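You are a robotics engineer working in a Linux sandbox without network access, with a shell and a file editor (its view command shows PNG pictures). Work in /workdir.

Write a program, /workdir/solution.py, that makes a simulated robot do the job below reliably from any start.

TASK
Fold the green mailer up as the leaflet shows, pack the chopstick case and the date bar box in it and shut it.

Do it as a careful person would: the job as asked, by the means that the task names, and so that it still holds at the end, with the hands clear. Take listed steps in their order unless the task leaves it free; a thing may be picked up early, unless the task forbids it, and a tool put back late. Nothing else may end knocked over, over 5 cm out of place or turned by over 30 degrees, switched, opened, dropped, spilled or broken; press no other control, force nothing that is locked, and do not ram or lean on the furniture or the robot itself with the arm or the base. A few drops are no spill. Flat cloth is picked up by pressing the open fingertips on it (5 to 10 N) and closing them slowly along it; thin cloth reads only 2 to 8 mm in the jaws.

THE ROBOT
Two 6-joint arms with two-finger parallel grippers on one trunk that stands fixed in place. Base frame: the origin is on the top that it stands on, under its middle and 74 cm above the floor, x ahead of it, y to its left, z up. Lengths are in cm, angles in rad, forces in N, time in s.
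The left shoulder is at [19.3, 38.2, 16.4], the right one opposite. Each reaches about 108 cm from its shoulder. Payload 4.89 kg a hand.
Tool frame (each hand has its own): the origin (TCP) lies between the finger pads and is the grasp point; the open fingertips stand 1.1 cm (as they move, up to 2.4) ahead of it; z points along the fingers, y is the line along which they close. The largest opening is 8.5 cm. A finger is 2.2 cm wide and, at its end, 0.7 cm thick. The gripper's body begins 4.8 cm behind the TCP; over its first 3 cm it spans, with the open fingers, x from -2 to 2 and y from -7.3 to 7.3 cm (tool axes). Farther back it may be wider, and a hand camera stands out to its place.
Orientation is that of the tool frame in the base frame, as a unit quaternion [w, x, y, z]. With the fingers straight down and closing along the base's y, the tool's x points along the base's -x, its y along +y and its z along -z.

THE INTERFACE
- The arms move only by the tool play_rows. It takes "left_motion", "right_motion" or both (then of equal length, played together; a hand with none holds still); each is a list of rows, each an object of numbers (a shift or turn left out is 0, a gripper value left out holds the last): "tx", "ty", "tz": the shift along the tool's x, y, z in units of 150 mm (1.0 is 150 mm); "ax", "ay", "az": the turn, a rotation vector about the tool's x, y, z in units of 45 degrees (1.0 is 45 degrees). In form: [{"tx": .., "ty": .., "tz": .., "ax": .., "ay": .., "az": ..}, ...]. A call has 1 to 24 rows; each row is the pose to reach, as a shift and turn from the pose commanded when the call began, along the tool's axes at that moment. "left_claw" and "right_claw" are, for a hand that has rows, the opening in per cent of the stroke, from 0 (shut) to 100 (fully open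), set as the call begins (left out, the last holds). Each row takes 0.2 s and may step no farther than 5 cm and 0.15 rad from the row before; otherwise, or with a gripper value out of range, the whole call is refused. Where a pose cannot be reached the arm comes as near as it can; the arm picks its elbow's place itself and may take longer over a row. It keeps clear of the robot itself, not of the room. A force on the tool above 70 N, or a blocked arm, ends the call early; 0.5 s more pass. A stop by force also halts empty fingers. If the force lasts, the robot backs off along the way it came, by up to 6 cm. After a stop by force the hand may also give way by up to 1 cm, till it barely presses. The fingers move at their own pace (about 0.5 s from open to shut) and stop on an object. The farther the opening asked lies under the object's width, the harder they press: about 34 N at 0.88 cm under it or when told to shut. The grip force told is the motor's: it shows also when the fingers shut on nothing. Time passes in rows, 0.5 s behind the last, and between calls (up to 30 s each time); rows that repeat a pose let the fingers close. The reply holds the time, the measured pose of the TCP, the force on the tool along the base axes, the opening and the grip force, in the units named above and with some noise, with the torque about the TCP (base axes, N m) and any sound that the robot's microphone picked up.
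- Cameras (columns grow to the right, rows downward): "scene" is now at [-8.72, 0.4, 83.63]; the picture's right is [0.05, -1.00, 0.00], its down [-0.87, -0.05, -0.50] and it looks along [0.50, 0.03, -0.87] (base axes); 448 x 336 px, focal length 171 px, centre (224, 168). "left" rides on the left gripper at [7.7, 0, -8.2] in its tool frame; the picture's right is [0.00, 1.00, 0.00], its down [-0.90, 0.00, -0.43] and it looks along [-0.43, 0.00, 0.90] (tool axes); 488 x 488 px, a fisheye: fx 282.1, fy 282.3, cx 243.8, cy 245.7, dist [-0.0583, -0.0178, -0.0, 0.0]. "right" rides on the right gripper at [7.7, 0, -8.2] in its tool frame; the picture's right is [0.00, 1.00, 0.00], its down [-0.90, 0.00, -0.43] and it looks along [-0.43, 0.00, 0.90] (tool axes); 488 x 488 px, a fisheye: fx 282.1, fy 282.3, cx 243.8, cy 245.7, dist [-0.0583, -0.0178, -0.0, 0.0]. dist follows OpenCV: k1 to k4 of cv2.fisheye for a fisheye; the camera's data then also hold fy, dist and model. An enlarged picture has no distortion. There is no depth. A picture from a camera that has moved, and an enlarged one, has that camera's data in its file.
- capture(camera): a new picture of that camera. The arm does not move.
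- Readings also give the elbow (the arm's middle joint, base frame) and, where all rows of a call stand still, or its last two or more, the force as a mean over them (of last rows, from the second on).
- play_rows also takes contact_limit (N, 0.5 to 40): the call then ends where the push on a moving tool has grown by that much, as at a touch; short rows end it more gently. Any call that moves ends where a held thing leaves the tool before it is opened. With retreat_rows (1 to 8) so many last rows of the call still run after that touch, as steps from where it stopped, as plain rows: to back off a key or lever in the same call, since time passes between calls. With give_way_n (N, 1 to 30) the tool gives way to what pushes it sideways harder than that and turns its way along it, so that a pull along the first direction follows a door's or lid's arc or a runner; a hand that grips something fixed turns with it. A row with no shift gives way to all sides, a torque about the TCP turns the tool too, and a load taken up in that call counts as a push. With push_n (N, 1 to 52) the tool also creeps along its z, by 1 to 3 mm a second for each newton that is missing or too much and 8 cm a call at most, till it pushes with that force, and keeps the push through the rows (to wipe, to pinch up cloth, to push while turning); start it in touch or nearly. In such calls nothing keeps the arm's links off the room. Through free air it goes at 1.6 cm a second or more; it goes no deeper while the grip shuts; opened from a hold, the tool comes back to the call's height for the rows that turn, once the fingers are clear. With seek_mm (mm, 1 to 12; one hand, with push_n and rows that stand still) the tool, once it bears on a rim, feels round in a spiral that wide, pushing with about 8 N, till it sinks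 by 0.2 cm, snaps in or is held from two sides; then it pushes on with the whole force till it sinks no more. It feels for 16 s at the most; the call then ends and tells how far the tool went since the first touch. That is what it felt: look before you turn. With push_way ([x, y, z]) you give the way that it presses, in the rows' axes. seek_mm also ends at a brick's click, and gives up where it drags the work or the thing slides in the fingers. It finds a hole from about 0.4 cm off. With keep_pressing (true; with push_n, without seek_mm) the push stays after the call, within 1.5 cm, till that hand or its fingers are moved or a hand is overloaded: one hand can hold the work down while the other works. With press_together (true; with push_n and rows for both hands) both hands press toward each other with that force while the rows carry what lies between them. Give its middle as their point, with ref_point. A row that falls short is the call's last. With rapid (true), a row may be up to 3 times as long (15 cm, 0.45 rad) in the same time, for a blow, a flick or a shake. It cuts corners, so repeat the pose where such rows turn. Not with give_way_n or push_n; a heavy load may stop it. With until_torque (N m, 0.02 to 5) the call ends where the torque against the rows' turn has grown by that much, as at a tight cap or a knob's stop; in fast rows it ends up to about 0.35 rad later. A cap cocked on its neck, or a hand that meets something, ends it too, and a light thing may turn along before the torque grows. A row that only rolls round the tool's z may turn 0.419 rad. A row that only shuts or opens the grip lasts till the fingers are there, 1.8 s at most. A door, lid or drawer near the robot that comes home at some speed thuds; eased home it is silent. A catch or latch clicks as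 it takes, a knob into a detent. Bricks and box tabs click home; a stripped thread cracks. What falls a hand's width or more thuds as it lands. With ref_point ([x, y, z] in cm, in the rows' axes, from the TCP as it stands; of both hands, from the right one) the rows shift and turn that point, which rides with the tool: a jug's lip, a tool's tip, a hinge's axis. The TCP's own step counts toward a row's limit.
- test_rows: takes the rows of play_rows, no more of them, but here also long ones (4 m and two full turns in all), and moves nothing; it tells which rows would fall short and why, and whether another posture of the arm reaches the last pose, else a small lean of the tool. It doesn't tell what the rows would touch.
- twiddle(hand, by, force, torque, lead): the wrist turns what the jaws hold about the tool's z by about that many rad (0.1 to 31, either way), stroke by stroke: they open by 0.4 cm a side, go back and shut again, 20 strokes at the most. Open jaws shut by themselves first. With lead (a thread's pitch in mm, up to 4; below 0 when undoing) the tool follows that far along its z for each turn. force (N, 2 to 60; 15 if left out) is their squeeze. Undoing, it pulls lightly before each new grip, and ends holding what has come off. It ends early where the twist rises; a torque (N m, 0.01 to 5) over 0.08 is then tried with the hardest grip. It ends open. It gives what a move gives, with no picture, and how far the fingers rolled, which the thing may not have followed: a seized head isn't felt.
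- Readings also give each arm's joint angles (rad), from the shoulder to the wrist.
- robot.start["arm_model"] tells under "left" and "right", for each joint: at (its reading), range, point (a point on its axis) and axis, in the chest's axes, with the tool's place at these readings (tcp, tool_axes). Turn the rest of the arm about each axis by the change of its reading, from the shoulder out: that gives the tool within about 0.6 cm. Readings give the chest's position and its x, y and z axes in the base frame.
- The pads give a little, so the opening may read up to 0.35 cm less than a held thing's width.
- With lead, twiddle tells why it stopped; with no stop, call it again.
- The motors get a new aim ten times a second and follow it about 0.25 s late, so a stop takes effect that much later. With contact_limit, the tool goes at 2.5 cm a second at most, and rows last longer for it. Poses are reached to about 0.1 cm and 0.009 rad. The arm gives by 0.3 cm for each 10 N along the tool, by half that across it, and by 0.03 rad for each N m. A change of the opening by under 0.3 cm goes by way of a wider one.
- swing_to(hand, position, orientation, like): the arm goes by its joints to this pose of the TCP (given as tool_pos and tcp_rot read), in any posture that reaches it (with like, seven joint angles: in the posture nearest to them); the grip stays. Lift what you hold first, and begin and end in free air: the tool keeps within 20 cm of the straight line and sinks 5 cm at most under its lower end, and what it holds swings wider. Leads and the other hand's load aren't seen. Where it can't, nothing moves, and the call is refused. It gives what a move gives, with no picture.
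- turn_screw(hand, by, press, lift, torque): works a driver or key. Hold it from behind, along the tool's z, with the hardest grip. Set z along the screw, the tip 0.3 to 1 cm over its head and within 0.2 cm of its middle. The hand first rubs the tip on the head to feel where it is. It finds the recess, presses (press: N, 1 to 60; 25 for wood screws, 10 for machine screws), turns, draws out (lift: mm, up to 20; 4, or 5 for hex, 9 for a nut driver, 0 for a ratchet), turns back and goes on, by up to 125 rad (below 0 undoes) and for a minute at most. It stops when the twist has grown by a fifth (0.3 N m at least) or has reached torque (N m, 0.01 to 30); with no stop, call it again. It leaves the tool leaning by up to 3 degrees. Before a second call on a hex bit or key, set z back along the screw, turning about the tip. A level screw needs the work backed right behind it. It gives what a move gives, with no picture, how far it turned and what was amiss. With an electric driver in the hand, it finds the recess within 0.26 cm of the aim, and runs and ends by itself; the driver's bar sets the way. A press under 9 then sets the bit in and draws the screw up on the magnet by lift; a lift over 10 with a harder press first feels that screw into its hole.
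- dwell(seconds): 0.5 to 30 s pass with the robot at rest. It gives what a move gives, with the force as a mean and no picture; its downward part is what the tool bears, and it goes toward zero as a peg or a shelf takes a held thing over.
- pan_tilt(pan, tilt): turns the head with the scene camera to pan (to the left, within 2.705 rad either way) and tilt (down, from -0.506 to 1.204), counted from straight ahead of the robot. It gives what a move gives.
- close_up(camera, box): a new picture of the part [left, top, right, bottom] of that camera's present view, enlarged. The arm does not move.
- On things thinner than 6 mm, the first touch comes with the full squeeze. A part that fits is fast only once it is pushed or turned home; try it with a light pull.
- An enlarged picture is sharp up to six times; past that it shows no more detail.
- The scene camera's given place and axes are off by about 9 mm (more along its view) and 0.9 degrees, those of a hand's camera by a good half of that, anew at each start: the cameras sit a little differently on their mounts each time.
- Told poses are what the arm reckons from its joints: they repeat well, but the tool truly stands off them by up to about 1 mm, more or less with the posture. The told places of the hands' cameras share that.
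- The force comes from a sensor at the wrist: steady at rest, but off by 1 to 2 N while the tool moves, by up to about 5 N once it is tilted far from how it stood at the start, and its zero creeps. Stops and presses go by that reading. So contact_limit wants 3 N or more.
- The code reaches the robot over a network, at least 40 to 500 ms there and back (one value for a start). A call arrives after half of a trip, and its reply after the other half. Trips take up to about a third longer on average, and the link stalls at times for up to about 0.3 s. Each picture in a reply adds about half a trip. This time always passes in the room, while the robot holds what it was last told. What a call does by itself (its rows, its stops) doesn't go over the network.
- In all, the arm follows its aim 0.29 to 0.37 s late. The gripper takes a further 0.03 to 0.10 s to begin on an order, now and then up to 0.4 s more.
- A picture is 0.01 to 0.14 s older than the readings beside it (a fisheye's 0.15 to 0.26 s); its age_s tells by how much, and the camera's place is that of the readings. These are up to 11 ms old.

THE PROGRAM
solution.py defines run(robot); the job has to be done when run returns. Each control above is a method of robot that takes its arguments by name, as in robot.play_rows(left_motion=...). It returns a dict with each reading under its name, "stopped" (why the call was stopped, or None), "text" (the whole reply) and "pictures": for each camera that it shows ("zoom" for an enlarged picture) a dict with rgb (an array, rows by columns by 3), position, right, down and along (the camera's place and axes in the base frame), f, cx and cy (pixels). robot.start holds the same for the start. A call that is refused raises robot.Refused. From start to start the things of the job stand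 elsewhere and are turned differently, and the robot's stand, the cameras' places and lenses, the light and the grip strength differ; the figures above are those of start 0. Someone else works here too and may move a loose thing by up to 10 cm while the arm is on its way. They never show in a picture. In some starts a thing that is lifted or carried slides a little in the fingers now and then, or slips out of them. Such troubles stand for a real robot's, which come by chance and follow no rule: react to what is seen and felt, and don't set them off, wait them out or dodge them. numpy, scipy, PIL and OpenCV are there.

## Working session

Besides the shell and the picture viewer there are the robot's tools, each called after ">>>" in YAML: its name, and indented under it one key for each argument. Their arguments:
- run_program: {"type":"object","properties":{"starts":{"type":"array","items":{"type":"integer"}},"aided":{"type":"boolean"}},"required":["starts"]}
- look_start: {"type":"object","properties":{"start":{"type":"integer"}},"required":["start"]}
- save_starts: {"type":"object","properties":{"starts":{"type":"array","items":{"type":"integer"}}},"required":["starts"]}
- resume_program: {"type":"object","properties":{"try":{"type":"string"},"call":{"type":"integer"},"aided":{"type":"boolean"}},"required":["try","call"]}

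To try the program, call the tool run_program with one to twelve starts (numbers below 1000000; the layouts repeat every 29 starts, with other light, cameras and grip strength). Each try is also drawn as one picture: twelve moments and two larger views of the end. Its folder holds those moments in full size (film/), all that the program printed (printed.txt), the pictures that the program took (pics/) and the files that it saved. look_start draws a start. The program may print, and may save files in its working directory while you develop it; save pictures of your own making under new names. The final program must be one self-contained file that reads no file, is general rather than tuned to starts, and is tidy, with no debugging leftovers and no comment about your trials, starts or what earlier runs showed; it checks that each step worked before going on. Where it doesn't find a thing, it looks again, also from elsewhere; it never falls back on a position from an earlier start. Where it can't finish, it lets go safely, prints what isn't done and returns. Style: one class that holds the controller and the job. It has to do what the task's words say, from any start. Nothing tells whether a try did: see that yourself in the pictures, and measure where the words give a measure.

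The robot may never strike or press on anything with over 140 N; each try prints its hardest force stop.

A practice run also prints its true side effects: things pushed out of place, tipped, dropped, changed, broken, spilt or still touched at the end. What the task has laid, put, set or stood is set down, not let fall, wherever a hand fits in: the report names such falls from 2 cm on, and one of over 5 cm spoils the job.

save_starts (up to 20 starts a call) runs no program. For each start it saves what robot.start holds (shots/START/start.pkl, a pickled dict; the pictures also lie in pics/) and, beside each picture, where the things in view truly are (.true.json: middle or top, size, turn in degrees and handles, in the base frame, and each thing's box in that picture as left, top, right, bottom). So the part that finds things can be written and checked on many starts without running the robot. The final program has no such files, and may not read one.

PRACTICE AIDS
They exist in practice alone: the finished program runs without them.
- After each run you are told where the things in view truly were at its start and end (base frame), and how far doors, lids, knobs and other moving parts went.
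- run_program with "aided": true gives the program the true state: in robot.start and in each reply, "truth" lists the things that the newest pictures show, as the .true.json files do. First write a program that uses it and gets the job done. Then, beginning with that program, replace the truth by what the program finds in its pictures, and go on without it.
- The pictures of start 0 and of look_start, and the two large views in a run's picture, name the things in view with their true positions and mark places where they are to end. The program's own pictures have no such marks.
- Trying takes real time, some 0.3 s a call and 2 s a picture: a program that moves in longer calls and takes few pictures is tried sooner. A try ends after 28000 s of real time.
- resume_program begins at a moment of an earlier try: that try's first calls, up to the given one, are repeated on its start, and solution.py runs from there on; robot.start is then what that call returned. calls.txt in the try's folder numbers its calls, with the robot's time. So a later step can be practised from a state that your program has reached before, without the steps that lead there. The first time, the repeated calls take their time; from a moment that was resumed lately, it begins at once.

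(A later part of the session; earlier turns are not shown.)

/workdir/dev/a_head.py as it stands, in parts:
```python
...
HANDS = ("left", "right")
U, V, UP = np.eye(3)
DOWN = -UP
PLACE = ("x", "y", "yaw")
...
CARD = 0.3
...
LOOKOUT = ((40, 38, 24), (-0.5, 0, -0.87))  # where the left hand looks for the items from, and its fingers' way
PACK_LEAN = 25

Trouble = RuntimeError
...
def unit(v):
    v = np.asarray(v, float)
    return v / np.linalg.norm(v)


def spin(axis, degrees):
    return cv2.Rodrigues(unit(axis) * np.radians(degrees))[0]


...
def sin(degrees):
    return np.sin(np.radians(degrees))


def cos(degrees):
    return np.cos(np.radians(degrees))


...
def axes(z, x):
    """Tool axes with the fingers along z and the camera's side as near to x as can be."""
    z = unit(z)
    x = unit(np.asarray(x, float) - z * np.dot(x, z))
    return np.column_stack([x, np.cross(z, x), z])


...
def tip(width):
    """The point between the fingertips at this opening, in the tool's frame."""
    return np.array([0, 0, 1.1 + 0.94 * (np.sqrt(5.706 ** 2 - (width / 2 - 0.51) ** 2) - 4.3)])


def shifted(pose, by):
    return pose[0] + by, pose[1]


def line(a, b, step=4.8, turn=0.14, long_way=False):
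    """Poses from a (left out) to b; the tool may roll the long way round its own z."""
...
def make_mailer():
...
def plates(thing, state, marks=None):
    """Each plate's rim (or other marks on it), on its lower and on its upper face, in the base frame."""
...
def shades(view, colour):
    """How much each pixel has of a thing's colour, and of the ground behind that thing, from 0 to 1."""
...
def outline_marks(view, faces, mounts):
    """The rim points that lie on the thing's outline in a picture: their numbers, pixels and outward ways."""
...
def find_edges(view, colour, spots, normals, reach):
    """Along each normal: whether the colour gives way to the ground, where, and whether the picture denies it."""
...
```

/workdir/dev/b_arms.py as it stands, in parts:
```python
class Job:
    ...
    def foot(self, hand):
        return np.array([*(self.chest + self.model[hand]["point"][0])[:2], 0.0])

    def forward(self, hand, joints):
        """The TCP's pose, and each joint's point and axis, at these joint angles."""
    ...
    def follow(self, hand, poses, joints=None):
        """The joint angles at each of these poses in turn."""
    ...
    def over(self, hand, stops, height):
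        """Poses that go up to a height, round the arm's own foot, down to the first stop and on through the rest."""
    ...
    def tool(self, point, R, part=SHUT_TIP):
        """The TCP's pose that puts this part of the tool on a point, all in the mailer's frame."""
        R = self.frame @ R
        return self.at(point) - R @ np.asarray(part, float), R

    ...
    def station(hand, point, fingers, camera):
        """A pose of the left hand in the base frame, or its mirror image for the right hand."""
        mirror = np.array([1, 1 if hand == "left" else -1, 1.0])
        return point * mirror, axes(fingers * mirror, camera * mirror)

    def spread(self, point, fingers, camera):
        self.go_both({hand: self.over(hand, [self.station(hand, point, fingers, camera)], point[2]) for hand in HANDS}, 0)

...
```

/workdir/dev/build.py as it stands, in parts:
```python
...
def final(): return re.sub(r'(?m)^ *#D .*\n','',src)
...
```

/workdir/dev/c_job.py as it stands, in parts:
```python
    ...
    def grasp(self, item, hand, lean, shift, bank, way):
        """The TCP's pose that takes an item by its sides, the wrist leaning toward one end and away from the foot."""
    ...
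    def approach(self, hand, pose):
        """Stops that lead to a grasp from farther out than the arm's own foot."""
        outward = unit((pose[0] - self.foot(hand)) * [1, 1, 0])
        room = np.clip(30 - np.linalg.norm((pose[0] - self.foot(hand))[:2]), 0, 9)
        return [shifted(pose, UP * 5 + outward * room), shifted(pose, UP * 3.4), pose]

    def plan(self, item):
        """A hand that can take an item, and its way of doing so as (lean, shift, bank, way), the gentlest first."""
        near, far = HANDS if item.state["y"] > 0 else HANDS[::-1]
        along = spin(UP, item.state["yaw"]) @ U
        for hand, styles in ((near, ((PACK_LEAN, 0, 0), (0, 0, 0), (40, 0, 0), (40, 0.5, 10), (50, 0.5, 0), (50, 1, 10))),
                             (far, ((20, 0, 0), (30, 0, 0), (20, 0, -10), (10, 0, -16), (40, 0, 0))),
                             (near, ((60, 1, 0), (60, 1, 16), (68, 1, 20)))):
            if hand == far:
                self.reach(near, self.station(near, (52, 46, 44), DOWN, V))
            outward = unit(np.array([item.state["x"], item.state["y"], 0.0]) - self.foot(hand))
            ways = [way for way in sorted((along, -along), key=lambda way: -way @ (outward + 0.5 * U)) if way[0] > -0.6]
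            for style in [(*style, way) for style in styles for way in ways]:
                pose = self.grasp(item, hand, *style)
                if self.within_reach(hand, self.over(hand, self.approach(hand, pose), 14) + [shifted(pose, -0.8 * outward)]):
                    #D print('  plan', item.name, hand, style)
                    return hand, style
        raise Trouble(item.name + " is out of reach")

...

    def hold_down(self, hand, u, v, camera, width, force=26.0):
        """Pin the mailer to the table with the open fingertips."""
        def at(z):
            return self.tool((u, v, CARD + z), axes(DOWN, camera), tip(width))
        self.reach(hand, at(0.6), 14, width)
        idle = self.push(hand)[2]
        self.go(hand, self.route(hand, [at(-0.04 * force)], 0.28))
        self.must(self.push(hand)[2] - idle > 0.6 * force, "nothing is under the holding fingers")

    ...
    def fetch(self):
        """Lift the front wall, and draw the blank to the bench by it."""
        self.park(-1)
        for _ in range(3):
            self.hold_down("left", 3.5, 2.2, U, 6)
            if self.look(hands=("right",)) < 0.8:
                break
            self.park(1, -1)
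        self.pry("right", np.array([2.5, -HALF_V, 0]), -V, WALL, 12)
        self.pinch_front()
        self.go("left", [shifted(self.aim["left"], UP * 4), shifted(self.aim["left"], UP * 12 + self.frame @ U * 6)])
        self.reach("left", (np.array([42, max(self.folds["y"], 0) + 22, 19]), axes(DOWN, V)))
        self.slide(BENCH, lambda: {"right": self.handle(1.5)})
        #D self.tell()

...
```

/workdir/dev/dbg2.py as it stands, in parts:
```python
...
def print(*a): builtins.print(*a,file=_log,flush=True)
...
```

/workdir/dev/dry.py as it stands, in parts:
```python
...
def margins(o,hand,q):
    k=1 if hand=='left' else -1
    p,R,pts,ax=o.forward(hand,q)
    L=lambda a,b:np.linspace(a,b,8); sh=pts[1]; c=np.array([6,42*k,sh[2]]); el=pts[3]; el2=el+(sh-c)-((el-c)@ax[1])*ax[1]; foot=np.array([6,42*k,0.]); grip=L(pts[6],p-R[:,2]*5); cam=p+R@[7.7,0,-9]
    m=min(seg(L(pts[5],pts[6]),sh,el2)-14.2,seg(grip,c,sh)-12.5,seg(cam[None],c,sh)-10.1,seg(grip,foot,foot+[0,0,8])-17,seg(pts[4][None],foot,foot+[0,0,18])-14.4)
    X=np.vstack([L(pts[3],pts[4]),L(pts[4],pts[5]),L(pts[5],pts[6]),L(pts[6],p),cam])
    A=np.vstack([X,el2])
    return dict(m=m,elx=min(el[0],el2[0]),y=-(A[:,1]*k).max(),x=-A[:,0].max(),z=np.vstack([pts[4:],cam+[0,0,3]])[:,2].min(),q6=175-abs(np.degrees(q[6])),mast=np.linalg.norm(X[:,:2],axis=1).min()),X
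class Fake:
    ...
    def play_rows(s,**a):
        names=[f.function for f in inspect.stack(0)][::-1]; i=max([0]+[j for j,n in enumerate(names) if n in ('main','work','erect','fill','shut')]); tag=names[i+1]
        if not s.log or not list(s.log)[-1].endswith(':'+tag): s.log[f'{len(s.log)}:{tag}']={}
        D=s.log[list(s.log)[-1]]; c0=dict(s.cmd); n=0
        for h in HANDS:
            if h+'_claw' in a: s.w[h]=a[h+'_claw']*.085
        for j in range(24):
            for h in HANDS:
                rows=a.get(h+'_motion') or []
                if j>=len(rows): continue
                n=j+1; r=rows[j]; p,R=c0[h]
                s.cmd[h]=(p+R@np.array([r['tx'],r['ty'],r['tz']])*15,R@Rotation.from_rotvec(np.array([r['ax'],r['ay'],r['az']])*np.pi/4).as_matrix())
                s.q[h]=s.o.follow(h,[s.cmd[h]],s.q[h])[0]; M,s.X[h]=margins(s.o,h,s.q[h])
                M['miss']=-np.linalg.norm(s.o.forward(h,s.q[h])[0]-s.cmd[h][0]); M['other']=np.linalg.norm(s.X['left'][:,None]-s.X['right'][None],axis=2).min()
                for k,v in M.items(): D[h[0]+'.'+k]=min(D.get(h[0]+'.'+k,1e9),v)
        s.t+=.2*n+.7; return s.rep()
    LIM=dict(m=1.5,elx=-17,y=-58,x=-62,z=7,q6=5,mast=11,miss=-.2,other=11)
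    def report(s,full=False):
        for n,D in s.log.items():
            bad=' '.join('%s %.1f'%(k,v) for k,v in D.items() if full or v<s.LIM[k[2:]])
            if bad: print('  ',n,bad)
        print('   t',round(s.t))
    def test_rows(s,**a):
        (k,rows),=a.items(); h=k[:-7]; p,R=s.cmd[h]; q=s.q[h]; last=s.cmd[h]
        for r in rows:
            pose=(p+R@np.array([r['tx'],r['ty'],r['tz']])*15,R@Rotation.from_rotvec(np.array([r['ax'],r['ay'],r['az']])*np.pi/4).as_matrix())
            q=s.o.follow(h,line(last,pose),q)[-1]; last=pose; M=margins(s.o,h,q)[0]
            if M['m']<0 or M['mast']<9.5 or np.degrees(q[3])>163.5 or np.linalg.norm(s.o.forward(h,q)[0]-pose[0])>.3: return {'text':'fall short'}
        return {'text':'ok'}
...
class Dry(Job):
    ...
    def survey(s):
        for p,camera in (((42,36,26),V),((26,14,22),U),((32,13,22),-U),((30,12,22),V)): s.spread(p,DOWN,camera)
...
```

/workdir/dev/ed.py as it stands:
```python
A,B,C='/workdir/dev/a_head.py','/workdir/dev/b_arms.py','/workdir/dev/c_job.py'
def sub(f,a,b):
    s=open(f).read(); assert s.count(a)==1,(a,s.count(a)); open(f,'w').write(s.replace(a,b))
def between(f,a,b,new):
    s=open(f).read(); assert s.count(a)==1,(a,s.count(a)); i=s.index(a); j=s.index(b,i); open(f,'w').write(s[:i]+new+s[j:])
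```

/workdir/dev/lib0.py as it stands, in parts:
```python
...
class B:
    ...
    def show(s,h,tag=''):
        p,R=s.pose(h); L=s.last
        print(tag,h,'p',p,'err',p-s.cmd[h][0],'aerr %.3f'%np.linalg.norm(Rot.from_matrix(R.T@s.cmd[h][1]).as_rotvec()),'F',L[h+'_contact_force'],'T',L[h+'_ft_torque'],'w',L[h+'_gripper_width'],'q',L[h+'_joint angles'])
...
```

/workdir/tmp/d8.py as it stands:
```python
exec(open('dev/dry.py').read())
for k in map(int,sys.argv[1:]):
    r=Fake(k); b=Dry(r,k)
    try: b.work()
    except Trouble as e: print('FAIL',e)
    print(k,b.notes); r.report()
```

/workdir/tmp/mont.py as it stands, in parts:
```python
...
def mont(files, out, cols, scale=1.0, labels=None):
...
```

```bash
cd /workdir; cat dev/vis.py; cat tmp/mont.py; ls runs/038_start18 runs/038_start18/film runs/038_start18/pics | head -70 | paste -sd' '
```

```text
import numpy as np, cv2, json
from PIL import Image
def load(f):
    c=json.load(open(f.replace('.png','.json'))); c={k:(np.array(v) if isinstance(v,list) else v) for k,v in c.items()}
    c['rgb']=np.array(Image.open(f).convert('RGB')); return c
def project(c,P):
    d=np.asarray(P,float)-c['position']; x,y,z=d@c['right'],d@c['down'],d@c['along']
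    if c.get('model')=='fisheye':
        r=np.hypot(x,y)+1e-9; t=np.arctan2(r,z); k=c['dist']; td=t*(1+k[0]*t**2+k[1]*t**4+k[2]*t**6+k[3]*t**8)
        td=np.where(t<1.25,td,9)
        return np.stack([c['f']*td*x/r+c['cx'],c['fy']*td*y/r+c['cy']],-1)
    z=np.where(z>1e-3,z,1e-3)
    return np.stack([c['f']*x/z+c['cx'],c['f']*y/z+c['cy']],-1)
def ortho(c,cen,yaw,ur,vr,s=20,z=0.3):
    u=np.arange(ur[0],ur[1],1/s); v=np.arange(vr[1],vr[0],-1/s); U,V=np.meshgrid(u,v); a=np.radians(yaw)
    P=np.stack([cen[0]+U*np.cos(a)-V*np.sin(a),cen[1]+U*np.sin(a)+V*np.cos(a),U*0+z],-1)
    p=project(c,P).astype(np.float32)
    return cv2.remap(c['rgb'],p[...,0],p[...,1],cv2.INTER_CUBIC)
def grid(im,ur,vr,s,step=2):
    im=im.copy(); o=im.copy()
    for u in range(int(np.ceil(ur[0]/step))*step,int(ur[1])+1,step):
        x=int((u-ur[0])*s); cv2.line(o,(x,0),(x,im.shape[0]),(255,255,255),1); cv2.putText(im,str(u),(x+2,12),0,0.4,(255,255,0),1)
    for v in range(int(np.ceil(vr[0]/step))*step,int(vr[1])+1,step):
        y=int((vr[1]-v)*s); cv2.line(o,(0,y),(im.shape[1],y),(255,255,255),1); cv2.putText(im,str(v),(2,y-2),0,0.4,(255,255,0),1)
    return cv2.addWeighted(im,0.85,o,0.15,0)
import sys, numpy as np
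from PIL import Image, ImageDraw
def mont(files, out, cols, scale=1.0, labels=None):
    ims=[Image.open(f).convert('RGB') if isinstance(f,str) else Image.fromarray(f) for f in files]
    ims=[i.resize((int(i.width*scale),int(i.height*scale)),Image.LANCZOS) for i in ims]
    w=max(i.width for i in ims);h=max(i.height for i in ims)
    rows=(len(ims)+cols-1)//cols
    M=Image.new('RGB',(w*cols,h*rows))
    d=ImageDraw.Draw(M)
    for k,i in enumerate(ims):
        M.paste(i,((k%cols)*w,(k//cols)*h))
        d.text(((k%cols)*w+3,(k//cols)*h+3),labels[k] if labels else (files[k][-28:] if isinstance(files[k],str) else str(k)),fill=(255,255,0))
    M.save(out)
if __name__=='__main__':
    mont(sys.argv[4:],sys.argv[1],int(sys.argv[2]),float(sys.argv[3]))
runs/038_start18: calls.txt film film.png item02.pkl item03.pkl item04.pkl item05.pkl log.txt look01.pkl look06.pkl look07.pkl pics printed.txt solution.py state_a.txt  runs/038_start18/film: 00_0s.png 01_14s.png 02_20s.png 03_26s.png 04_26s.png 05_38s.png 06_44s.png 07_51s.png 08_54s.png 09_65s.png 10_72s.png 11_77s.png  runs/038_start18/pics: 000_left.json 000_left.png 000_right.json 000_right.png 000_scene.json 000_scene.png 005_left.json 005_left.png 006_right.json 006_right.png 010_left.json 010_left.png 011_right.json 011_right.png 014_left.json 014_left.png 015_right.json 015_right.png 016_scene.json 016_scene.png 017_zoom.json 017_zoom.png 020_scene.json 020_scene.png 021_left.json 021_left.png 022_right.json 022_right.png 027_left.json 027_left.png 043_scene.json 043_scene.png 044_left.json 044_left.png 045_right.json 045_right.png 048_scene.json 048_scene.png
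```

```bash
cd /workdir; cat > dev/show.py <<'E'
import sys,pickle,numpy as np
sys.path.insert(0,'/workdir/dev'); sys.path.insert(0,'/workdir/tmp'); import build; from mont import mont
exec(build.final())
np.set_printoptions(precision=2,suppress=True,linewidth=200)
def load(f):
    d=pickle.load(open(f,'rb')); j=Job.__new__(Job); j.mounts=dict(d['mounts']); j.mailer=make_mailer(); j.folds=j.mailer.state; j.folds.update(d['folds']); return j,d
def overlay(j,view,thing=None):
    thing=thing or j.mailer; im=view['rgb'].copy()
    which,spots,normals=outline_marks(view,plates(thing,thing.state),j.mounts); found,sp,den=find_edges(view,thing.colour,spots,normals,3)
    for s,f,d in zip(spots,found,den): cv2.circle(im,tuple(np.int32(s+.5)),1,(255,255,255) if f else (255,0,0) if d else (0,0,255),-1)
    own,gr=shades(view,thing.colour); m=np.uint8(np.dstack([gr*160,own*255,own*0]))
    return im,m
E
python3 - <<'E'
exec(open('dev/show.py').read())
ims=[];ms=[]
for f,i in (('038_start11/look01',-3),('038_start0/look10',1),('038_start18/look06',2),('038_start0/look14',0),('038_start0/look14',1)):
    j,d=load('runs/%s.pkl'%f)
    if 'look14' in f: j.folds.update(d['believed'])
    a,m=overlay(j,d['views'][i]); ims.append(a); ms.append(m)
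mont(ims+ms,'tmp/m1.png',5,0.8)
E
```

```text
(no output)
```

View /workdir/tmp/m1.png

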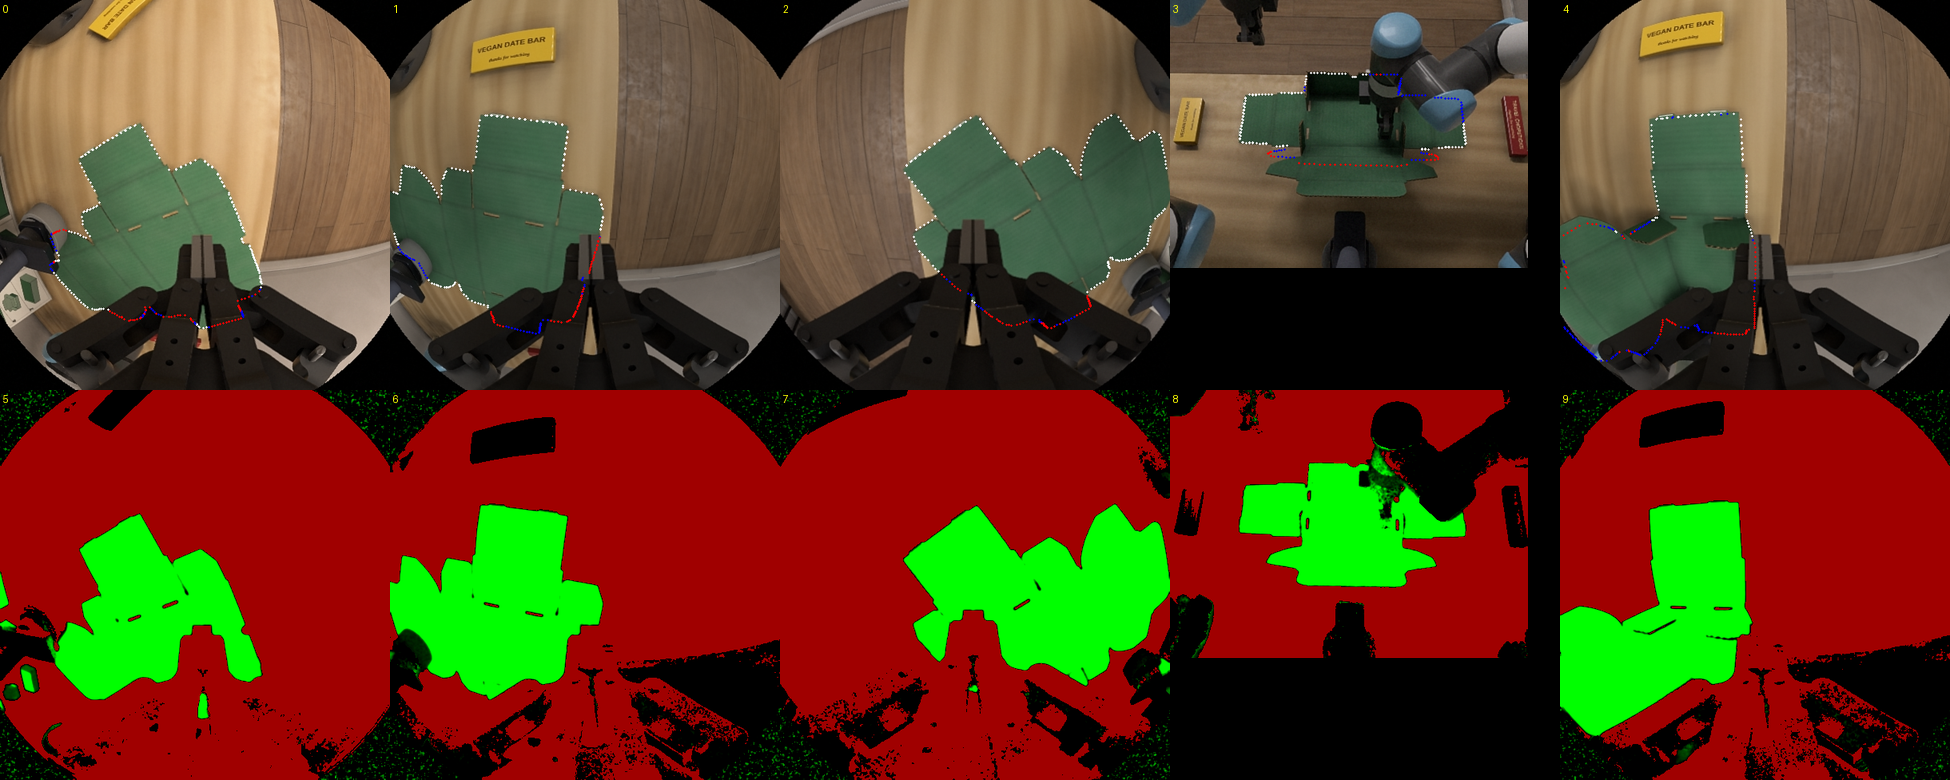

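```bash
cd /workdir; ls runs/038_start0/pics | grep scene.png | tail -7 | paste -sd' '; python3 - <<'E'
from PIL import Image
import sys; sys.path.insert(0,'tmp'); from mont import mont
import numpy as np, glob
fs=sorted(glob.glob('runs/038_start0/pics/*scene.png'))[-5:-1:2]
ims=[np.array(Image.open(f).convert('RGB').crop((100,20,350,230)).resize((640,538),Image.LANCZOS)) for f in fs]
f=sorted(glob.glob('runs/038_start0/film/*.png')); print(f[-3:],fs)
mont(ims+['runs/038_start18/film/11_77s.png'],'tmp/m1.png',3,1)
E
```

```text
132_scene.png 150_scene.png 168_scene.png 175_scene.png 189_scene.png 195_scene.png 201_scene.png
['runs/038_start0/film/09_203s.png', 'runs/038_start0/film/10_240s.png', 'runs/038_start0/film/11_270s.png'] ['runs/038_start0/pics/168_scene.png', 'runs/038_start0/pics/189_scene.png']
```

View /workdir/tmp/m1.png

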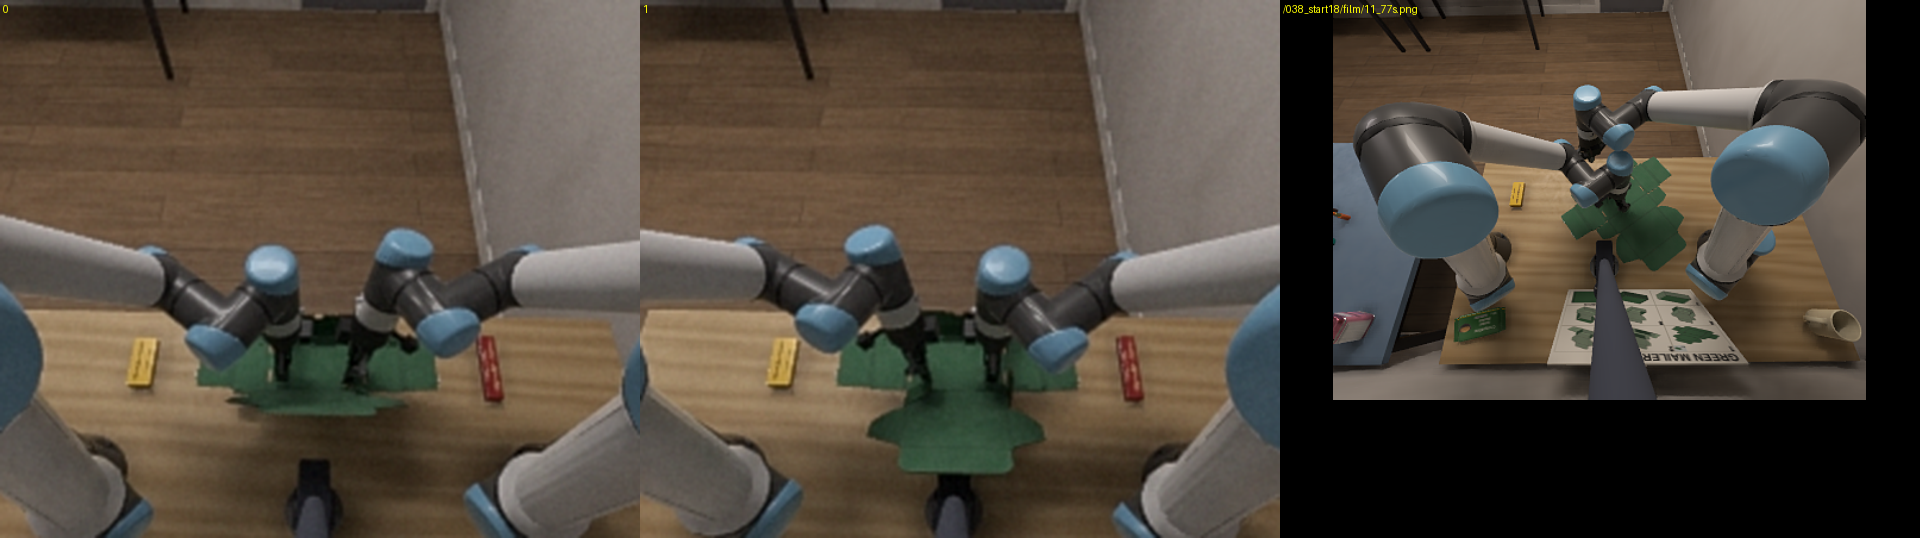

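```bash
cd /workdir; for f in $(grep -l "click" runs/0[23]*/log.txt 2>/dev/null | head -8); do echo $f; grep -B7 -A2 "click" $f | grep -v "^STOP" | cut -c1-150 | head -14; done 2>/dev/null | sed -e 's/  */ /g' | head -90
```

```text
runs/029_start0/log.txt
 t=256 M ([28.9, 0.3, 0.2], 96.0, 0) {'bw': 91.3, 'lbe': 84.7, 'lfe': 91.8, 'rbe': 90.1, 'rfe': 90.0, 'riw': 120.9, 'rlw': -2.4, 'row': 90.4, 'rwt':
pushed l tip [10.09 3.64 2.35] err [ 0.08 -0.29 1.04] F [ 5.99 2.59 39.2 ] w 1.48
 t=257 M ([28.9, 0.3, 0.2], 96.0, 0) {'bw': 91.3, 'lbe': 84.7, 'lfe': 91.8, 'rbe': 90.4, 'rfe': 90.3, 'riw': 117.2, 'rlw': -2.3, 'row': 90.4, 'rwt':
pushed l tip [10.09 3.56 2.25] err [ 0.08 -0.35 1.36] F [ 6.11 5.79 51.1 ] w 1.51
 t=258 M ([28.9, 0.3, 0.2], 96.0, 0) {'bw': 91.3, 'lbe': 84.7, 'lfe': 91.8, 'rbe': 90.4, 'rfe': 90.3, 'riw': 112.3, 'rlw': -2.1, 'row': 90.4, 'rwt':
shut l tip [10.21 3.6 2.21] err [ 0.21 -0.31 1.32] F [14.13 6.31 50.7 ] w 1.04
 t=260 M ([29.0, 0.3, 0.2], 96.0, 0) {'bw': 91.3, 'lbe': 84.8, 'lfe': 91.8, 'rbe': 89.9, 'rfe': 90.0, 'riw': 114.7, 'rlw': -1.9, 'row': 90.3, 'rwt':
 !! heard click, click
 ?? heard click, click
 t=262 M ([29.0, 0.3, 0.2], 95.0, 0) {'bw': 91.2, 'lbe': 84.8, 'lfe': 91.8, 'rbe': 90.1, 'rfe': 90.1, 'riw': 95.3, 'rlw': -1.4, 'row': 90.4, 'rwt': 
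 t=263 M ([29.0, 0.3, 0.2], 95.0, 0) {'bw': 91.2, 'lbe': 84.9, 'lfe': 91.8, 'riw': 93.2, 'rlw': -1.4, 'row': 90.3, 'rwt': 86.1}
runs/031_start0/log.txt
pushed l tip [10.01 2.66 2.72] err [ 0.01 -0.04 0.22] F [0.7 0.5 9. ] w 1.08
 t=255 M ([29.6, 0.0, 0.2], 91.0, 0) {'bw': 88.7, 'lbe': 89.4, 'lfe': 91.9, 'rfe': 90.0, 'riw': 121.1, 'rlw': 1.2, 'row': 90.4, 'rwt': 56.8}
pushed l tip [10.03 2.55 2.51] err [ 0.02 -0.11 0.54] F [ 4.9 5.2 20.9] w 1.01
 t=256 M ([29.6, 0.0, 0.2], 91.0, 0) {'bw': 88.7, 'lbe': 89.4, 'lfe': 91.9, 'rfe': 90.0, 'riw': 118.2, 'rlw': 1.2, 'row': 90.4, 'rwt': 60.4}
pushed l tip [10.03 2.47 2.35] err [ 0.02 -0.17 0.8 ] F [ 3. 5.7 29.5] w 1.04
 t=257 M ([29.6, 0.0, 0.2], 91.0, 0) {'bw': 88.7, 'lbe': 89.3, 'lfe': 91.9, 'rfe': 89.7, 'riw': 109.4, 'rlw': 1.2, 'row': 89.9, 'rwt': 69.3}
 !! heard click, click
pushed l tip [10. 2.53 2.21] err [-0.01 -0.12 1.05] F [ 3.4 8.5 44.4] w 1.04
 t=260 M ([29.6, 0.0, 0.2], 91.0, 0) {'bw': 88.3, 'lbe': 89.2, 'lfe': 91.9, 'rfe': 89.6, 'riw': 97.9, 'rlw': 1.2, 'row': 89.8, 'rwt': 82.4}
runs/033_start0/log.txt
pushed l tip [10.07 2.55 2.58] err [ 0.07 -0.13 0.6 ] F [ 1.42 1.08 19.7 ] w 1.01
 t=266 M ([29.5, 0.1, 0.2], 92.0, 0) {'bw': 88.2, 'fw': 82.7, 'lfe': 91.0, 'rfe': 90.0, 'riw': 119.5, 'rlw': 1.2, 'row': 90.4, 'rwt': 59.2}
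pushed l tip [10.06 2.47 2.37] err [ 0.05 -0.17 0.82] F [ 2.65 3.05 29.6 ] w 1.01
 t=268 M ([29.5, 0.1, 0.2], 92.0, 0) {'bw': 88.2, 'fw': 83.0, 'lfe': 91.0, 'rfe': 89.7, 'riw': 114.3, 'rlw': 1.2, 'row': 90.1, 'rwt': 64.9}
pushed l tip [10.09 2.44 2.25] err [ 0.07 -0.19 1.12] F [ 2.09 5.36 38.4 ] w 1.01
 t=269 M ([29.5, 0.1, 0.2], 92.0, 0) {'bw': 88.2, 'fw': 83.3, 'lfe': 91.0, 'rfe': 89.6, 'riw': 106.5, 'rlw': 1.2, 'row': 90.1, 'rwt': 72.8}
 !! heard click, click
pushed l tip [10.05 2.44 2.09] err [ 0.04 -0.18 1.35] F [ 4.31 6.23 54.1 ] w 1.04
 t=271 M ([29.6, 0.1, 0.2], 92.0, 0) {'bw': 88.1, 'fw': 84.2, 'lfe': 91.0, 'rfe': 89.6, 'riw': 92.8, 'rlw': 1.2, 'row': 90.0, 'rwt': 87.6}
--
 t=340 M ([29.6, 0.1, 0.2], 92.0, 0) {'bw': 88.1, 'fw': 85.5, 'lfe': 89.6, 'liw': 109.3, 'low': 89.9, 'lwt': 69.4, 'rfe': 89.5, 'rlw': 1.1, 'row': 8
pushed r tip [-10.01 2.44 2.24] err [ 0. -0.18 1.11] F [-3.22 5.32 42.3 ] w 1.04
 t=341 M ([29.6, 0.1, 0.2], 92.0, 0) {'bw': 88.1, 'fw': 85.5, 'lfe': 89.6, 'liw': 109.2, 'low': 89.9, 'lwt': 69.5, 'rfe': 89.5, 'rlw': 1.1, 'row': 8
w r tip [-9.88 2.41 2.18] err [ 0.11 -0.19 1.06] F [-2.27 3.68 40.3 ] w 1.44
runs/038_start9/log.txt
 t=334 err [-0.1 -0.16]-1.6 fe+:90 be+:90 o+:90 t+:56 i+:123 fe-:92 be-:89 
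pushed l [10.1 2.6 2.7] F [ 6. -0. 10.] w 1.12
pushed l [10.1 2.5 2.5] F [ 6. 3. 22.] w 1.04
pushed l [10.1 2.5 2.4] F [ 6. 6. 32.] w 1.04
pushed l [10. 2.4 2.2] F [ 6. 6. 43.] w 1.08
w l [9.9 2.3 2.2] F [ 4. 4. 38.] w 1.4
w l [10.1 2.3 2.2] F [ 8. 4. 39.] w 1.01
 !! heard click, click
w l [10. 2.4 2.1] F [ 5. 3. 34.] w 1.44
eased click, click l [10. 2.4 2.2] F [ 4. -0. 20.] w 1.44
 t=348 err [-0.2 -0.16]-1.6 fe+:90 be+:90 o+:90 t+:84 i+:96 fe-:92 be-:89 
LOOK12 t=355 29.6 0.1 92.1 err [0.1 0.12]0.1 ag 0.99 [(170, 1), (198, 2)] fe+:104/90 be+:98/90 fe-:106/92 be-:97/89 
```

```bash
cd /workdir; python3 - <<'E'
exec(open('dev/ed.py').read())
D='dev/dry.py'
sub(D,'''    X=np.vstack([L(pts[3],pts[4]),L(pts[4],pts[5]),L(pts[5],pts[6]),L(pts[6],p),cam])
''','''    cn=pts[6]-R[:,2]*((pts[6]-pts[5])@R[:,2]); e=lambda a,b,d:a+unit(a-b)*d
    X=np.vstack([L(pts[3],pts[4]),L(e(pts[4],pts[5],2),pts[5]),L(e(pts[5],cn,2.5),cn),L(e(cn,pts[6],2.5),pts[6]),L(pts[6],p),cam])
''')
sub(D,"M['other']=np.linalg.norm(s.X['left'][:,None]-s.X['right'][None],axis=2).min()","dd=np.linalg.norm(s.X['left'][:,None]-s.X['right'][None],axis=2); M['other']=dd.min(); M['wrist']=min(dd[:32].min(),dd[:,:32].min())")
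sub(D,"other=11)","other=8.5,wrist=12)")
sub(D,"if M['m']<0 or","if np.linalg.norm(margins(s.o,h,q)[1][:,None]-s.X[HANDS[h=='left']][None],axis=2).min()<10 or M['m']<0 or")
E
python3 tmp/d8.py 18 9 17 | grep -E "wrist|other|^[0-9]"
```

```text
18 [('yellow', 'l', array([ 14.,  24., 177.]), (40, 0, 0)), array([29., 35.])]
   3:fetch r.other 2.6 r.wrist 2.6 l.other 7.4 l.wrist 7.4
   4:raise_back r.wrist 11.9 l.elx -21.5 l.y -60.9
   5:fold_front l.wrist 9.2
   11:nudge_front l.wrist 11.6
   32:tuck_flap l.elx -20.1 r.wrist 11.4
9 [('red', 'r', array([   8.,  -23., -163.]), (40, 0, 0)), array([ 29., -35.])]
   3:fetch r.wrist 9.6 l.elx -21.2 l.wrist 9.6
   4:raise_back r.wrist 11.9 l.elx -21.5 l.y -60.9
   5:fold_front l.wrist 9.2
   11:nudge_front l.wrist 11.6
   32:tuck_flap l.elx -20.1 r.wrist 11.4
17 [('yellow', 'l', array([  3.,  21., -24.]), (25, 0, 0)), array([29., 35.]), ('red', 'l', array([ 19., -42.,  93.]), (20, 0, 0)), array([ 29., -40.])]
   3:fetch r.wrist 9.6 l.wrist 9.6
   4:raise_back r.wrist 11.9 l.elx -21.5 l.y -60.9
   5:fold_front l.wrist 9.2
   11:nudge_front l.wrist 11.6
   32:tuck_flap l.elx -20.0 r.wrist 11.4
```

```bash
cd /workdir; python3 - <<'E'
exec(open('dev/ed.py').read())
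sub(C,'''    def hold_down(self, hand, u, v, camera, width, force=26.0):
        """Pin the mailer to the table with the open fingertips."""
        def at(z):
            return self.tool((u, v, CARD + z), axes(DOWN, camera), tip(width))
''','''    def hold_down(self, hand, u, v, camera, width, force=26.0, lean=0.0):
        """Pin the mailer to the table with the open fingertips; the wrist may lean toward the camera's side."""
        def at(z):
            return self.tool((u, v, CARD + z + 1.1 * sin(lean)), axes(DOWN * cos(lean) - camera * sin(lean), camera), tip(width))
''')
sub(C,'self.hold_down("left", 3.5, 2.2, U, 6)','self.hold_down("left", 3.5, 2.2, U, 6, lean=np.interp(self.folds["yaw"], [70, 120], [5, 28]))')
D='dev/dry.py'
sub(D,"    A=np.vstack([X,el2])\n","    A=np.vstack([X,el2]); o.big=getattr(o,'big',{}); o.big[hand]=np.vstack([L(foot,c),L(c,e(sh,c,1.5)),L(sh,el2),L(e(el2,el,1.5),el)])\n")
sub(D,"M['wrist']=","oh=HANDS[h=='left']; dist=lambda a,b:np.linalg.norm(a[:,None]-b[None],axis=2).min(); M['arm']=min(dist(s.X[h],s.o.big[oh]),dist(s.o.big[h],s.X[oh])); M['wrist']=")
sub(D,"wrist=12)","wrist=9,arm=12.5)")
sub(D,"if np.linalg.norm(margins(s.o,h,q)[1][:,None]-s.X[HANDS[h=='left']][None],axis=2).min()<10 or","if np.linalg.norm(margins(s.o,h,q)[1][:,None]-np.vstack([s.X[HANDS[h=='left']],s.o.big[HANDS[h=='left']]])[None],axis=2).min()<11 or")
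sub(C,'self.station(near, (52, 46, 44), DOWN, V)','self.station(near, AWAY, DOWN, V)')
sub(A,'PACK_LEAN = 25\n','AWAY = (40, 10, 56)  # where it waits while the right hand works on its side\nPACK_LEAN = 25\n')
E
cat > tmp/s4.py <<'E'
exec(open('dev/dry.py').read())
dist=lambda a,b:np.linalg.norm(a[:,None]-b[None],axis=2).min()
for k in map(int,sys.argv[1:]):
    r=Fake(k); b=Dry(r,k); b.survey(); b.spread(*LOOKOUT,-U)
    it=min((b.bar,b.case),key=lambda i:i.state['x']); near,far=HANDS if it.state['y']>0 else HANDS[::-1]; along=spin(UP,it.state['yaw'])@U; way=along*np.sign(along[0])
    out=[]
    for away in ((52,46,44),(48,20,52),(40,10,56),(34,4,58),(26,0,58)):
        q=b.follow(near,line(b.aim[near],b.station(near,away,DOWN,V)))[-1]; Mn,Xn=margins(b,near,q); N=b.big[near]; res=[]
        for st in ((20,0,0),(30,0,-10),(10,0,-16)):
            pose=b.grasp(it,far,*st,way); path=b.over(far,b.approach(far,pose),14); g=[]
            for qq in b.follow(far,path): M,X=margins(b,far,qq); g.append((min(dist(X,N),dist(b.big[far],Xn)),dist(X,Xn),M['mast'],np.linalg.norm(b.big[far][:,:2],axis=1).min()))
            res.append('%.0f/%.0f'%tuple(np.min(g,0)[:2])+(' m%.0f,%.0f'%tuple(np.min(g,0)[2:]) if away[0]==52 else ''))
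        out.append(' '.join(res)+' e%.0f'%Mn['elx'])
    print(k,' | '.join(out))
E
python3 tmp/s4.py 2 7 10 12 13 19 21 27 16
```

```text
2 0/26 m17,10 1/31 m18,10 2/30 m15,13 e3 | 3/24 6/22 6/28 e4 | 7/17 10/17 9/20 e1 | 9/16 12/17 12/17 e1 | 12/14 14/14 14/16 e-2
7 1/24 m13,12 2/30 m14,12 7/28 m8,15 e3 | 1/24 1/28 1/29 e4 | 1/20 3/20 4/23 e1 | 3/16 6/18 5/19 e1 | 5/15 8/17 7/15 e-2
10 2/23 m13,12 1/25 m15,8 5/28 m14,14 e3 | 4/23 6/24 7/28 e4 | 7/20 10/18 11/20 e1 | 9/16 12/16 14/16 e1 | 12/14 12/13 16/15 e-2
12 1/24 m14,11 1/30 m15,11 6/28 m11,14 e3 | 2/24 2/26 2/28 e4 | 2/19 5/19 6/22 e1 | 5/16 8/18 7/18 e1 | 7/15 10/15 10/15 e-2
13 0/24 m14,11 1/29 m15,10 5/29 m12,14 e3 | 3/24 4/25 3/29 e4 | 5/18 7/18 7/21 e1 | 7/16 10/17 10/17 e1 | 10/14 12/14 12/16 e-2
19 1/26 m15,11 1/31 m16,11 4/29 m13,14 e3 | 2/25 5/24 5/29 e4 | 5/18 8/18 8/21 e1 | 7/16 10/17 10/17 e1 | 10/14 13/14 13/16 e-2
21 4/26 m11,14 5/31 m13,13 10/32 m9,17 e3 | 6/26 6/27 7/32 e4 | 9/20 10/20 10/23 e1 | 12/17 12/18 12/19 e1 | 14/15 15/15 15/16 e-2
27 5/26 m9,15 6/31 m11,14 12/32 m6,18 e3 | 6/26 7/29 8/33 e4 | 9/21 9/21 10/25 e1 | 11/17 12/18 12/20 e1 | 14/16 14/16 14/16 e-2
16 2/26 m20,8 3/28 m22,9 3/30 m19,11 e3 | 8/20 11/18 9/24 e4 | 11/15 14/16 13/17 e1 | 13/15 15/15 15/16 e1 | 15/12 16/13 16/15 e-2
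```

```bash
cd /workdir; python3 - <<'E'
exec(open('dev/ed.py').read())
between(C,'    def grasp(self','    def approach(','''    def grasp(self, item, hand, way, lean, shift, skew):
        """The TCP's pose that takes an item by its sides, the wrist leaning toward one end.

        With a skew the wrist leans off the item's length, away from the arm's foot, and the jaws turn the item.
        """
        along = spin(UP, item.state["yaw"]) @ U
        along *= np.sign(along @ way)
        point = np.array([item.state["x"], item.state["y"], 0.0]) + along * shift * (item.length / 2 - 3.2)
        along = spin(UP, skew * np.sign(np.cross(along, point - self.foot(hand))[2])) @ along
        back = along * sin(lean) + UP * cos(lean)
        return point + UP * (0.3 + 1.1 * sin(lean)) + back * tip(item.width)[2], axes(-back, -along)

''')
E
cat > tmp/s1.py <<'E'
exec(open('dev/dry.py').read())
for k in map(int,sys.argv[1:]):
    r=Fake(k); b=Dry(r,k); b.survey(); b.spread(*LOOKOUT,-U)
    for it in (b.bar,b.case):
        along=spin(UP,it.state['yaw'])@U; hand=HANDS[int(it.state['y']<0)]; res=[]
        for way in (along,-along):
          for lean,shift,skew in [(25,0,0),(12,0,0),(0,0,0)]+[(l,s,k_) for k_ in (0,20,35) for l in (15,25,40,50,60) for s in (1,)]:
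                    pose=b.grasp(it,hand,way,lean,shift,skew)
                    if -pose[1][0,2]<-0.3*sin(lean) and lean>15: continue
                    q=b.follow(hand,line(b.aim[hand],shifted(pose,UP*4),9,.3)+[pose])[-1]
                    M=margins(b,hand,q)[0]; miss=np.linalg.norm(b.forward(hand,q)[0]-pose[0])
                    sc=min(M['m'],M['mast']-9.5,163.5-np.degrees(q[3]),M['elx']+21,10-50*miss,M['y']+max(60,abs(it.state['y'])+10)+2)
                    res.append((sc,lean,shift,skew,int(np.degrees(np.arctan2(way[1],way[0])))))
        if max(x[0] for x in res if x[1:4]==(25,0,0))>2.5: continue
        print(k,it.colour[0],[round(it.state[j]) for j in PLACE],' '.join('%.1f(l%d s%d k%d w%d)'%x for x in sorted([x for x in res if x[0]>1],key=lambda x:x[1]*.7+x[3]+4*x[2])[:3]),'| best %.1f(l%d s%d k%d w%d)'%max(res))
E
python3 tmp/s1.py 0 1 2 3 4 5 6 7 8 9 10 11 12 > tmp/o1.txt & python3 tmp/s1.py 13 14 16 17 18 19 20 21 22 24 26 27 28 > tmp/o2.txt; wait; cat tmp/o1.txt tmp/o2.txt
```

```text
0 y [19, 34, 45] 2.1(l60 s1 k0 w45) 1.1(l40 s1 k20 w45) 3.1(l50 s1 k20 w45) | best 4.5(l60 s1 k35 w45)
0 r [20, -37, 145] 3.7(l40 s1 k0 w-34) 3.5(l50 s1 k0 w-34) 2.1(l25 s1 k20 w-34) | best 7.2(l60 s1 k35 w-34)
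2 y [9, 27, 23] 1.2(l50 s1 k35 w23) 2.1(l60 s1 k35 w23) | best 2.1(l60 s1 k35 w23)
2 r [22, -39, -6] 2.5(l15 s1 k0 w-6) 1.1(l25 s0 k0 w-6) 5.1(l25 s1 k0 w-6) | best 9.3(l60 s1 k20 w-6)
3 y [16, 28, -5] 3.9(l40 s1 k0 w-5) 5.3(l50 s1 k0 w-5) 2.3(l25 s1 k20 w-5) | best 7.2(l60 s1 k35 w-5)
3 r [22, -38, 79] 1.6(l25 s1 k0 w79) 5.0(l40 s1 k0 w79) 5.6(l50 s1 k0 w79) | best 8.0(l60 s1 k35 w79)
5 r [20, -44, -30] 2.5(l25 s1 k0 w-29) 2.7(l40 s1 k0 w-29) 3.9(l25 s1 k20 w-29) | best 6.9(l60 s1 k35 w-29)
7 y [2, 28, 3]  | best 0.4(l60 s1 k35 w3)
7 r [27, -37, 98] 1.5(l25 s1 k0 w98) 4.9(l40 s1 k0 w98) 1.7(l40 s1 k0 w-82) | best 10.0(l60 s1 k35 w98)
8 r [23, -41, 131] 1.9(l25 s1 k0 w-49) 1.4(l40 s1 k0 w-49) 1.2(l15 s1 k20 w-49) | best 5.4(l40 s1 k35 w-49)
9 r [8, -23, -163] 1.1(l15 s1 k0 w16) 2.6(l25 s1 k0 w16) 5.4(l40 s1 k0 w16) | best 10.0(l60 s1 k35 w16)
10 y [24, 44, 54] 2.2(l25 s1 k0 w54) 1.6(l15 s1 k20 w54) 4.0(l25 s1 k20 w54) | best 5.2(l25 s1 k35 w54)
10 r [6, -21, -78] 2.0(l12 s0 k0 w102) 1.0(l15 s1 k0 w102) 2.2(l15 s1 k20 w102) | best 3.7(l15 s1 k35 w102)
11 y [20, 36, -131] 1.2(l40 s1 k20 w49) 2.7(l50 s1 k20 w49) 3.3(l60 s1 k20 w49) | best 4.0(l60 s1 k35 w49)
11 r [24, -38, 165] 3.5(l15 s1 k0 w-15) 2.0(l25 s0 k0 w-15) 5.9(l25 s1 k0 w-15) | best 10.0(l60 s1 k20 w-15)
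12 r [4, -28, 166]  | best 0.4(l60 s1 k35 w-14)
13 y [5, 26, 28]  | best -0.5(l15 s1 k35 w-152)
13 r [21, -37, 30] 1.9(l15 s1 k0 w29) 1.8(l25 s0 k0 w29) 5.5(l25 s1 k0 w29) | best 8.7(l60 s1 k0 w29)
14 y [19, 31, -180] 2.1(l25 s1 k0 w0) 5.8(l40 s1 k0 w0) 1.4(l15 s1 k20 w0) | best 8.0(l60 s1 k35 w0)
14 r [30, -53, 125] 6.0(l12 s0 k0 w-54) 2.7(l15 s1 k0 w-54) 2.0(l25 s0 k0 w-54) | best 6.0(l12 s0 k0 w-54)
16 r [14, -29, -35] 1.2(l50 s1 k20 w-35) 2.3(l60 s1 k20 w-35) 1.1(l40 s1 k35 w-35) | best 3.3(l60 s1 k35 w-35)
17 y [3, 21, -24] 1.2(l15 s1 k0 w-24) 1.2(l25 s0 k0 w-24) 2.5(l25 s1 k0 w-24) | best 8.5(l50 s1 k20 w-24)
17 r [19, -42, 93] 1.2(l60 s1 k35 w93) | best 1.2(l60 s1 k35 w93)
18 y [14, 24, 177] 1.9(l25 s1 k0 w-2) 4.8(l40 s1 k0 w-2) 1.7(l15 s1 k20 w-2) | best 9.5(l60 s1 k35 w-2)
19 y [6, 26, -160] 1.4(l60 s1 k35 w20) | best 1.4(l60 s1 k35 w20)
19 r [22, -34, 121] 2.2(l50 s1 k0 w-59) 3.4(l40 s1 k20 w121) 3.4(l40 s1 k20 w-59) | best 6.0(l50 s1 k35 w-59)
20 y [20, 39, 98] 1.6(l50 s1 k0 w-82) 2.1(l60 s1 k0 w-82) 2.0(l40 s1 k20 w-82) | best 4.1(l60 s1 k35 w-82)
20 r [1, -23, -142] 1.3(l15 s1 k0 w38) 2.7(l25 s1 k0 w38) 5.6(l40 s1 k0 w38) | best 8.3(l60 s1 k0 w38)
21 y [24, 36, -160] 2.1(l15 s1 k0 w20) 2.3(l25 s0 k0 w20) 4.4(l25 s1 k0 w20) | best 10.0(l60 s1 k35 w20)
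21 r [4, -21, -32] 3.6(l15 s1 k0 w148) 4.0(l15 s1 k20 w148) 2.6(l15 s1 k35 w148) | best 4.0(l15 s1 k20 w148)
22 y [14, 26, 20] 3.0(l60 s1 k0 w20) 2.2(l40 s1 k20 w20) 4.5(l50 s1 k20 w20) | best 6.1(l60 s1 k35 w20)
24 y [22, 44, 2] 1.1(l15 s1 k0 w2) 2.4(l25 s0 k0 w2) 4.5(l25 s1 k0 w2) | best 6.6(l50 s1 k0 w2)
24 r [18, -32, -108] 1.1(l25 s0 k0 w72) 4.3(l25 s1 k0 w72) 6.0(l40 s1 k0 w72) | best 8.0(l60 s1 k20 w72)
26 r [20, -33, -61] 3.2(l40 s1 k20 w119) 1.9(l25 s1 k35 w119) 2.2(l50 s1 k20 w-61) | best 5.4(l60 s1 k35 w119)
27 y [1, 20, 26] 3.3(l15 s1 k0 w-154) 4.6(l15 s1 k20 w-154) 3.6(l15 s1 k35 w-154) | best 4.6(l15 s1 k20 w-154)
28 y [22, 37, 86] 1.4(l40 s1 k0 w-94) 2.6(l50 s1 k0 w-94) 3.0(l60 s1 k0 w-94) | best 5.4(l60 s1 k35 w-94)
```

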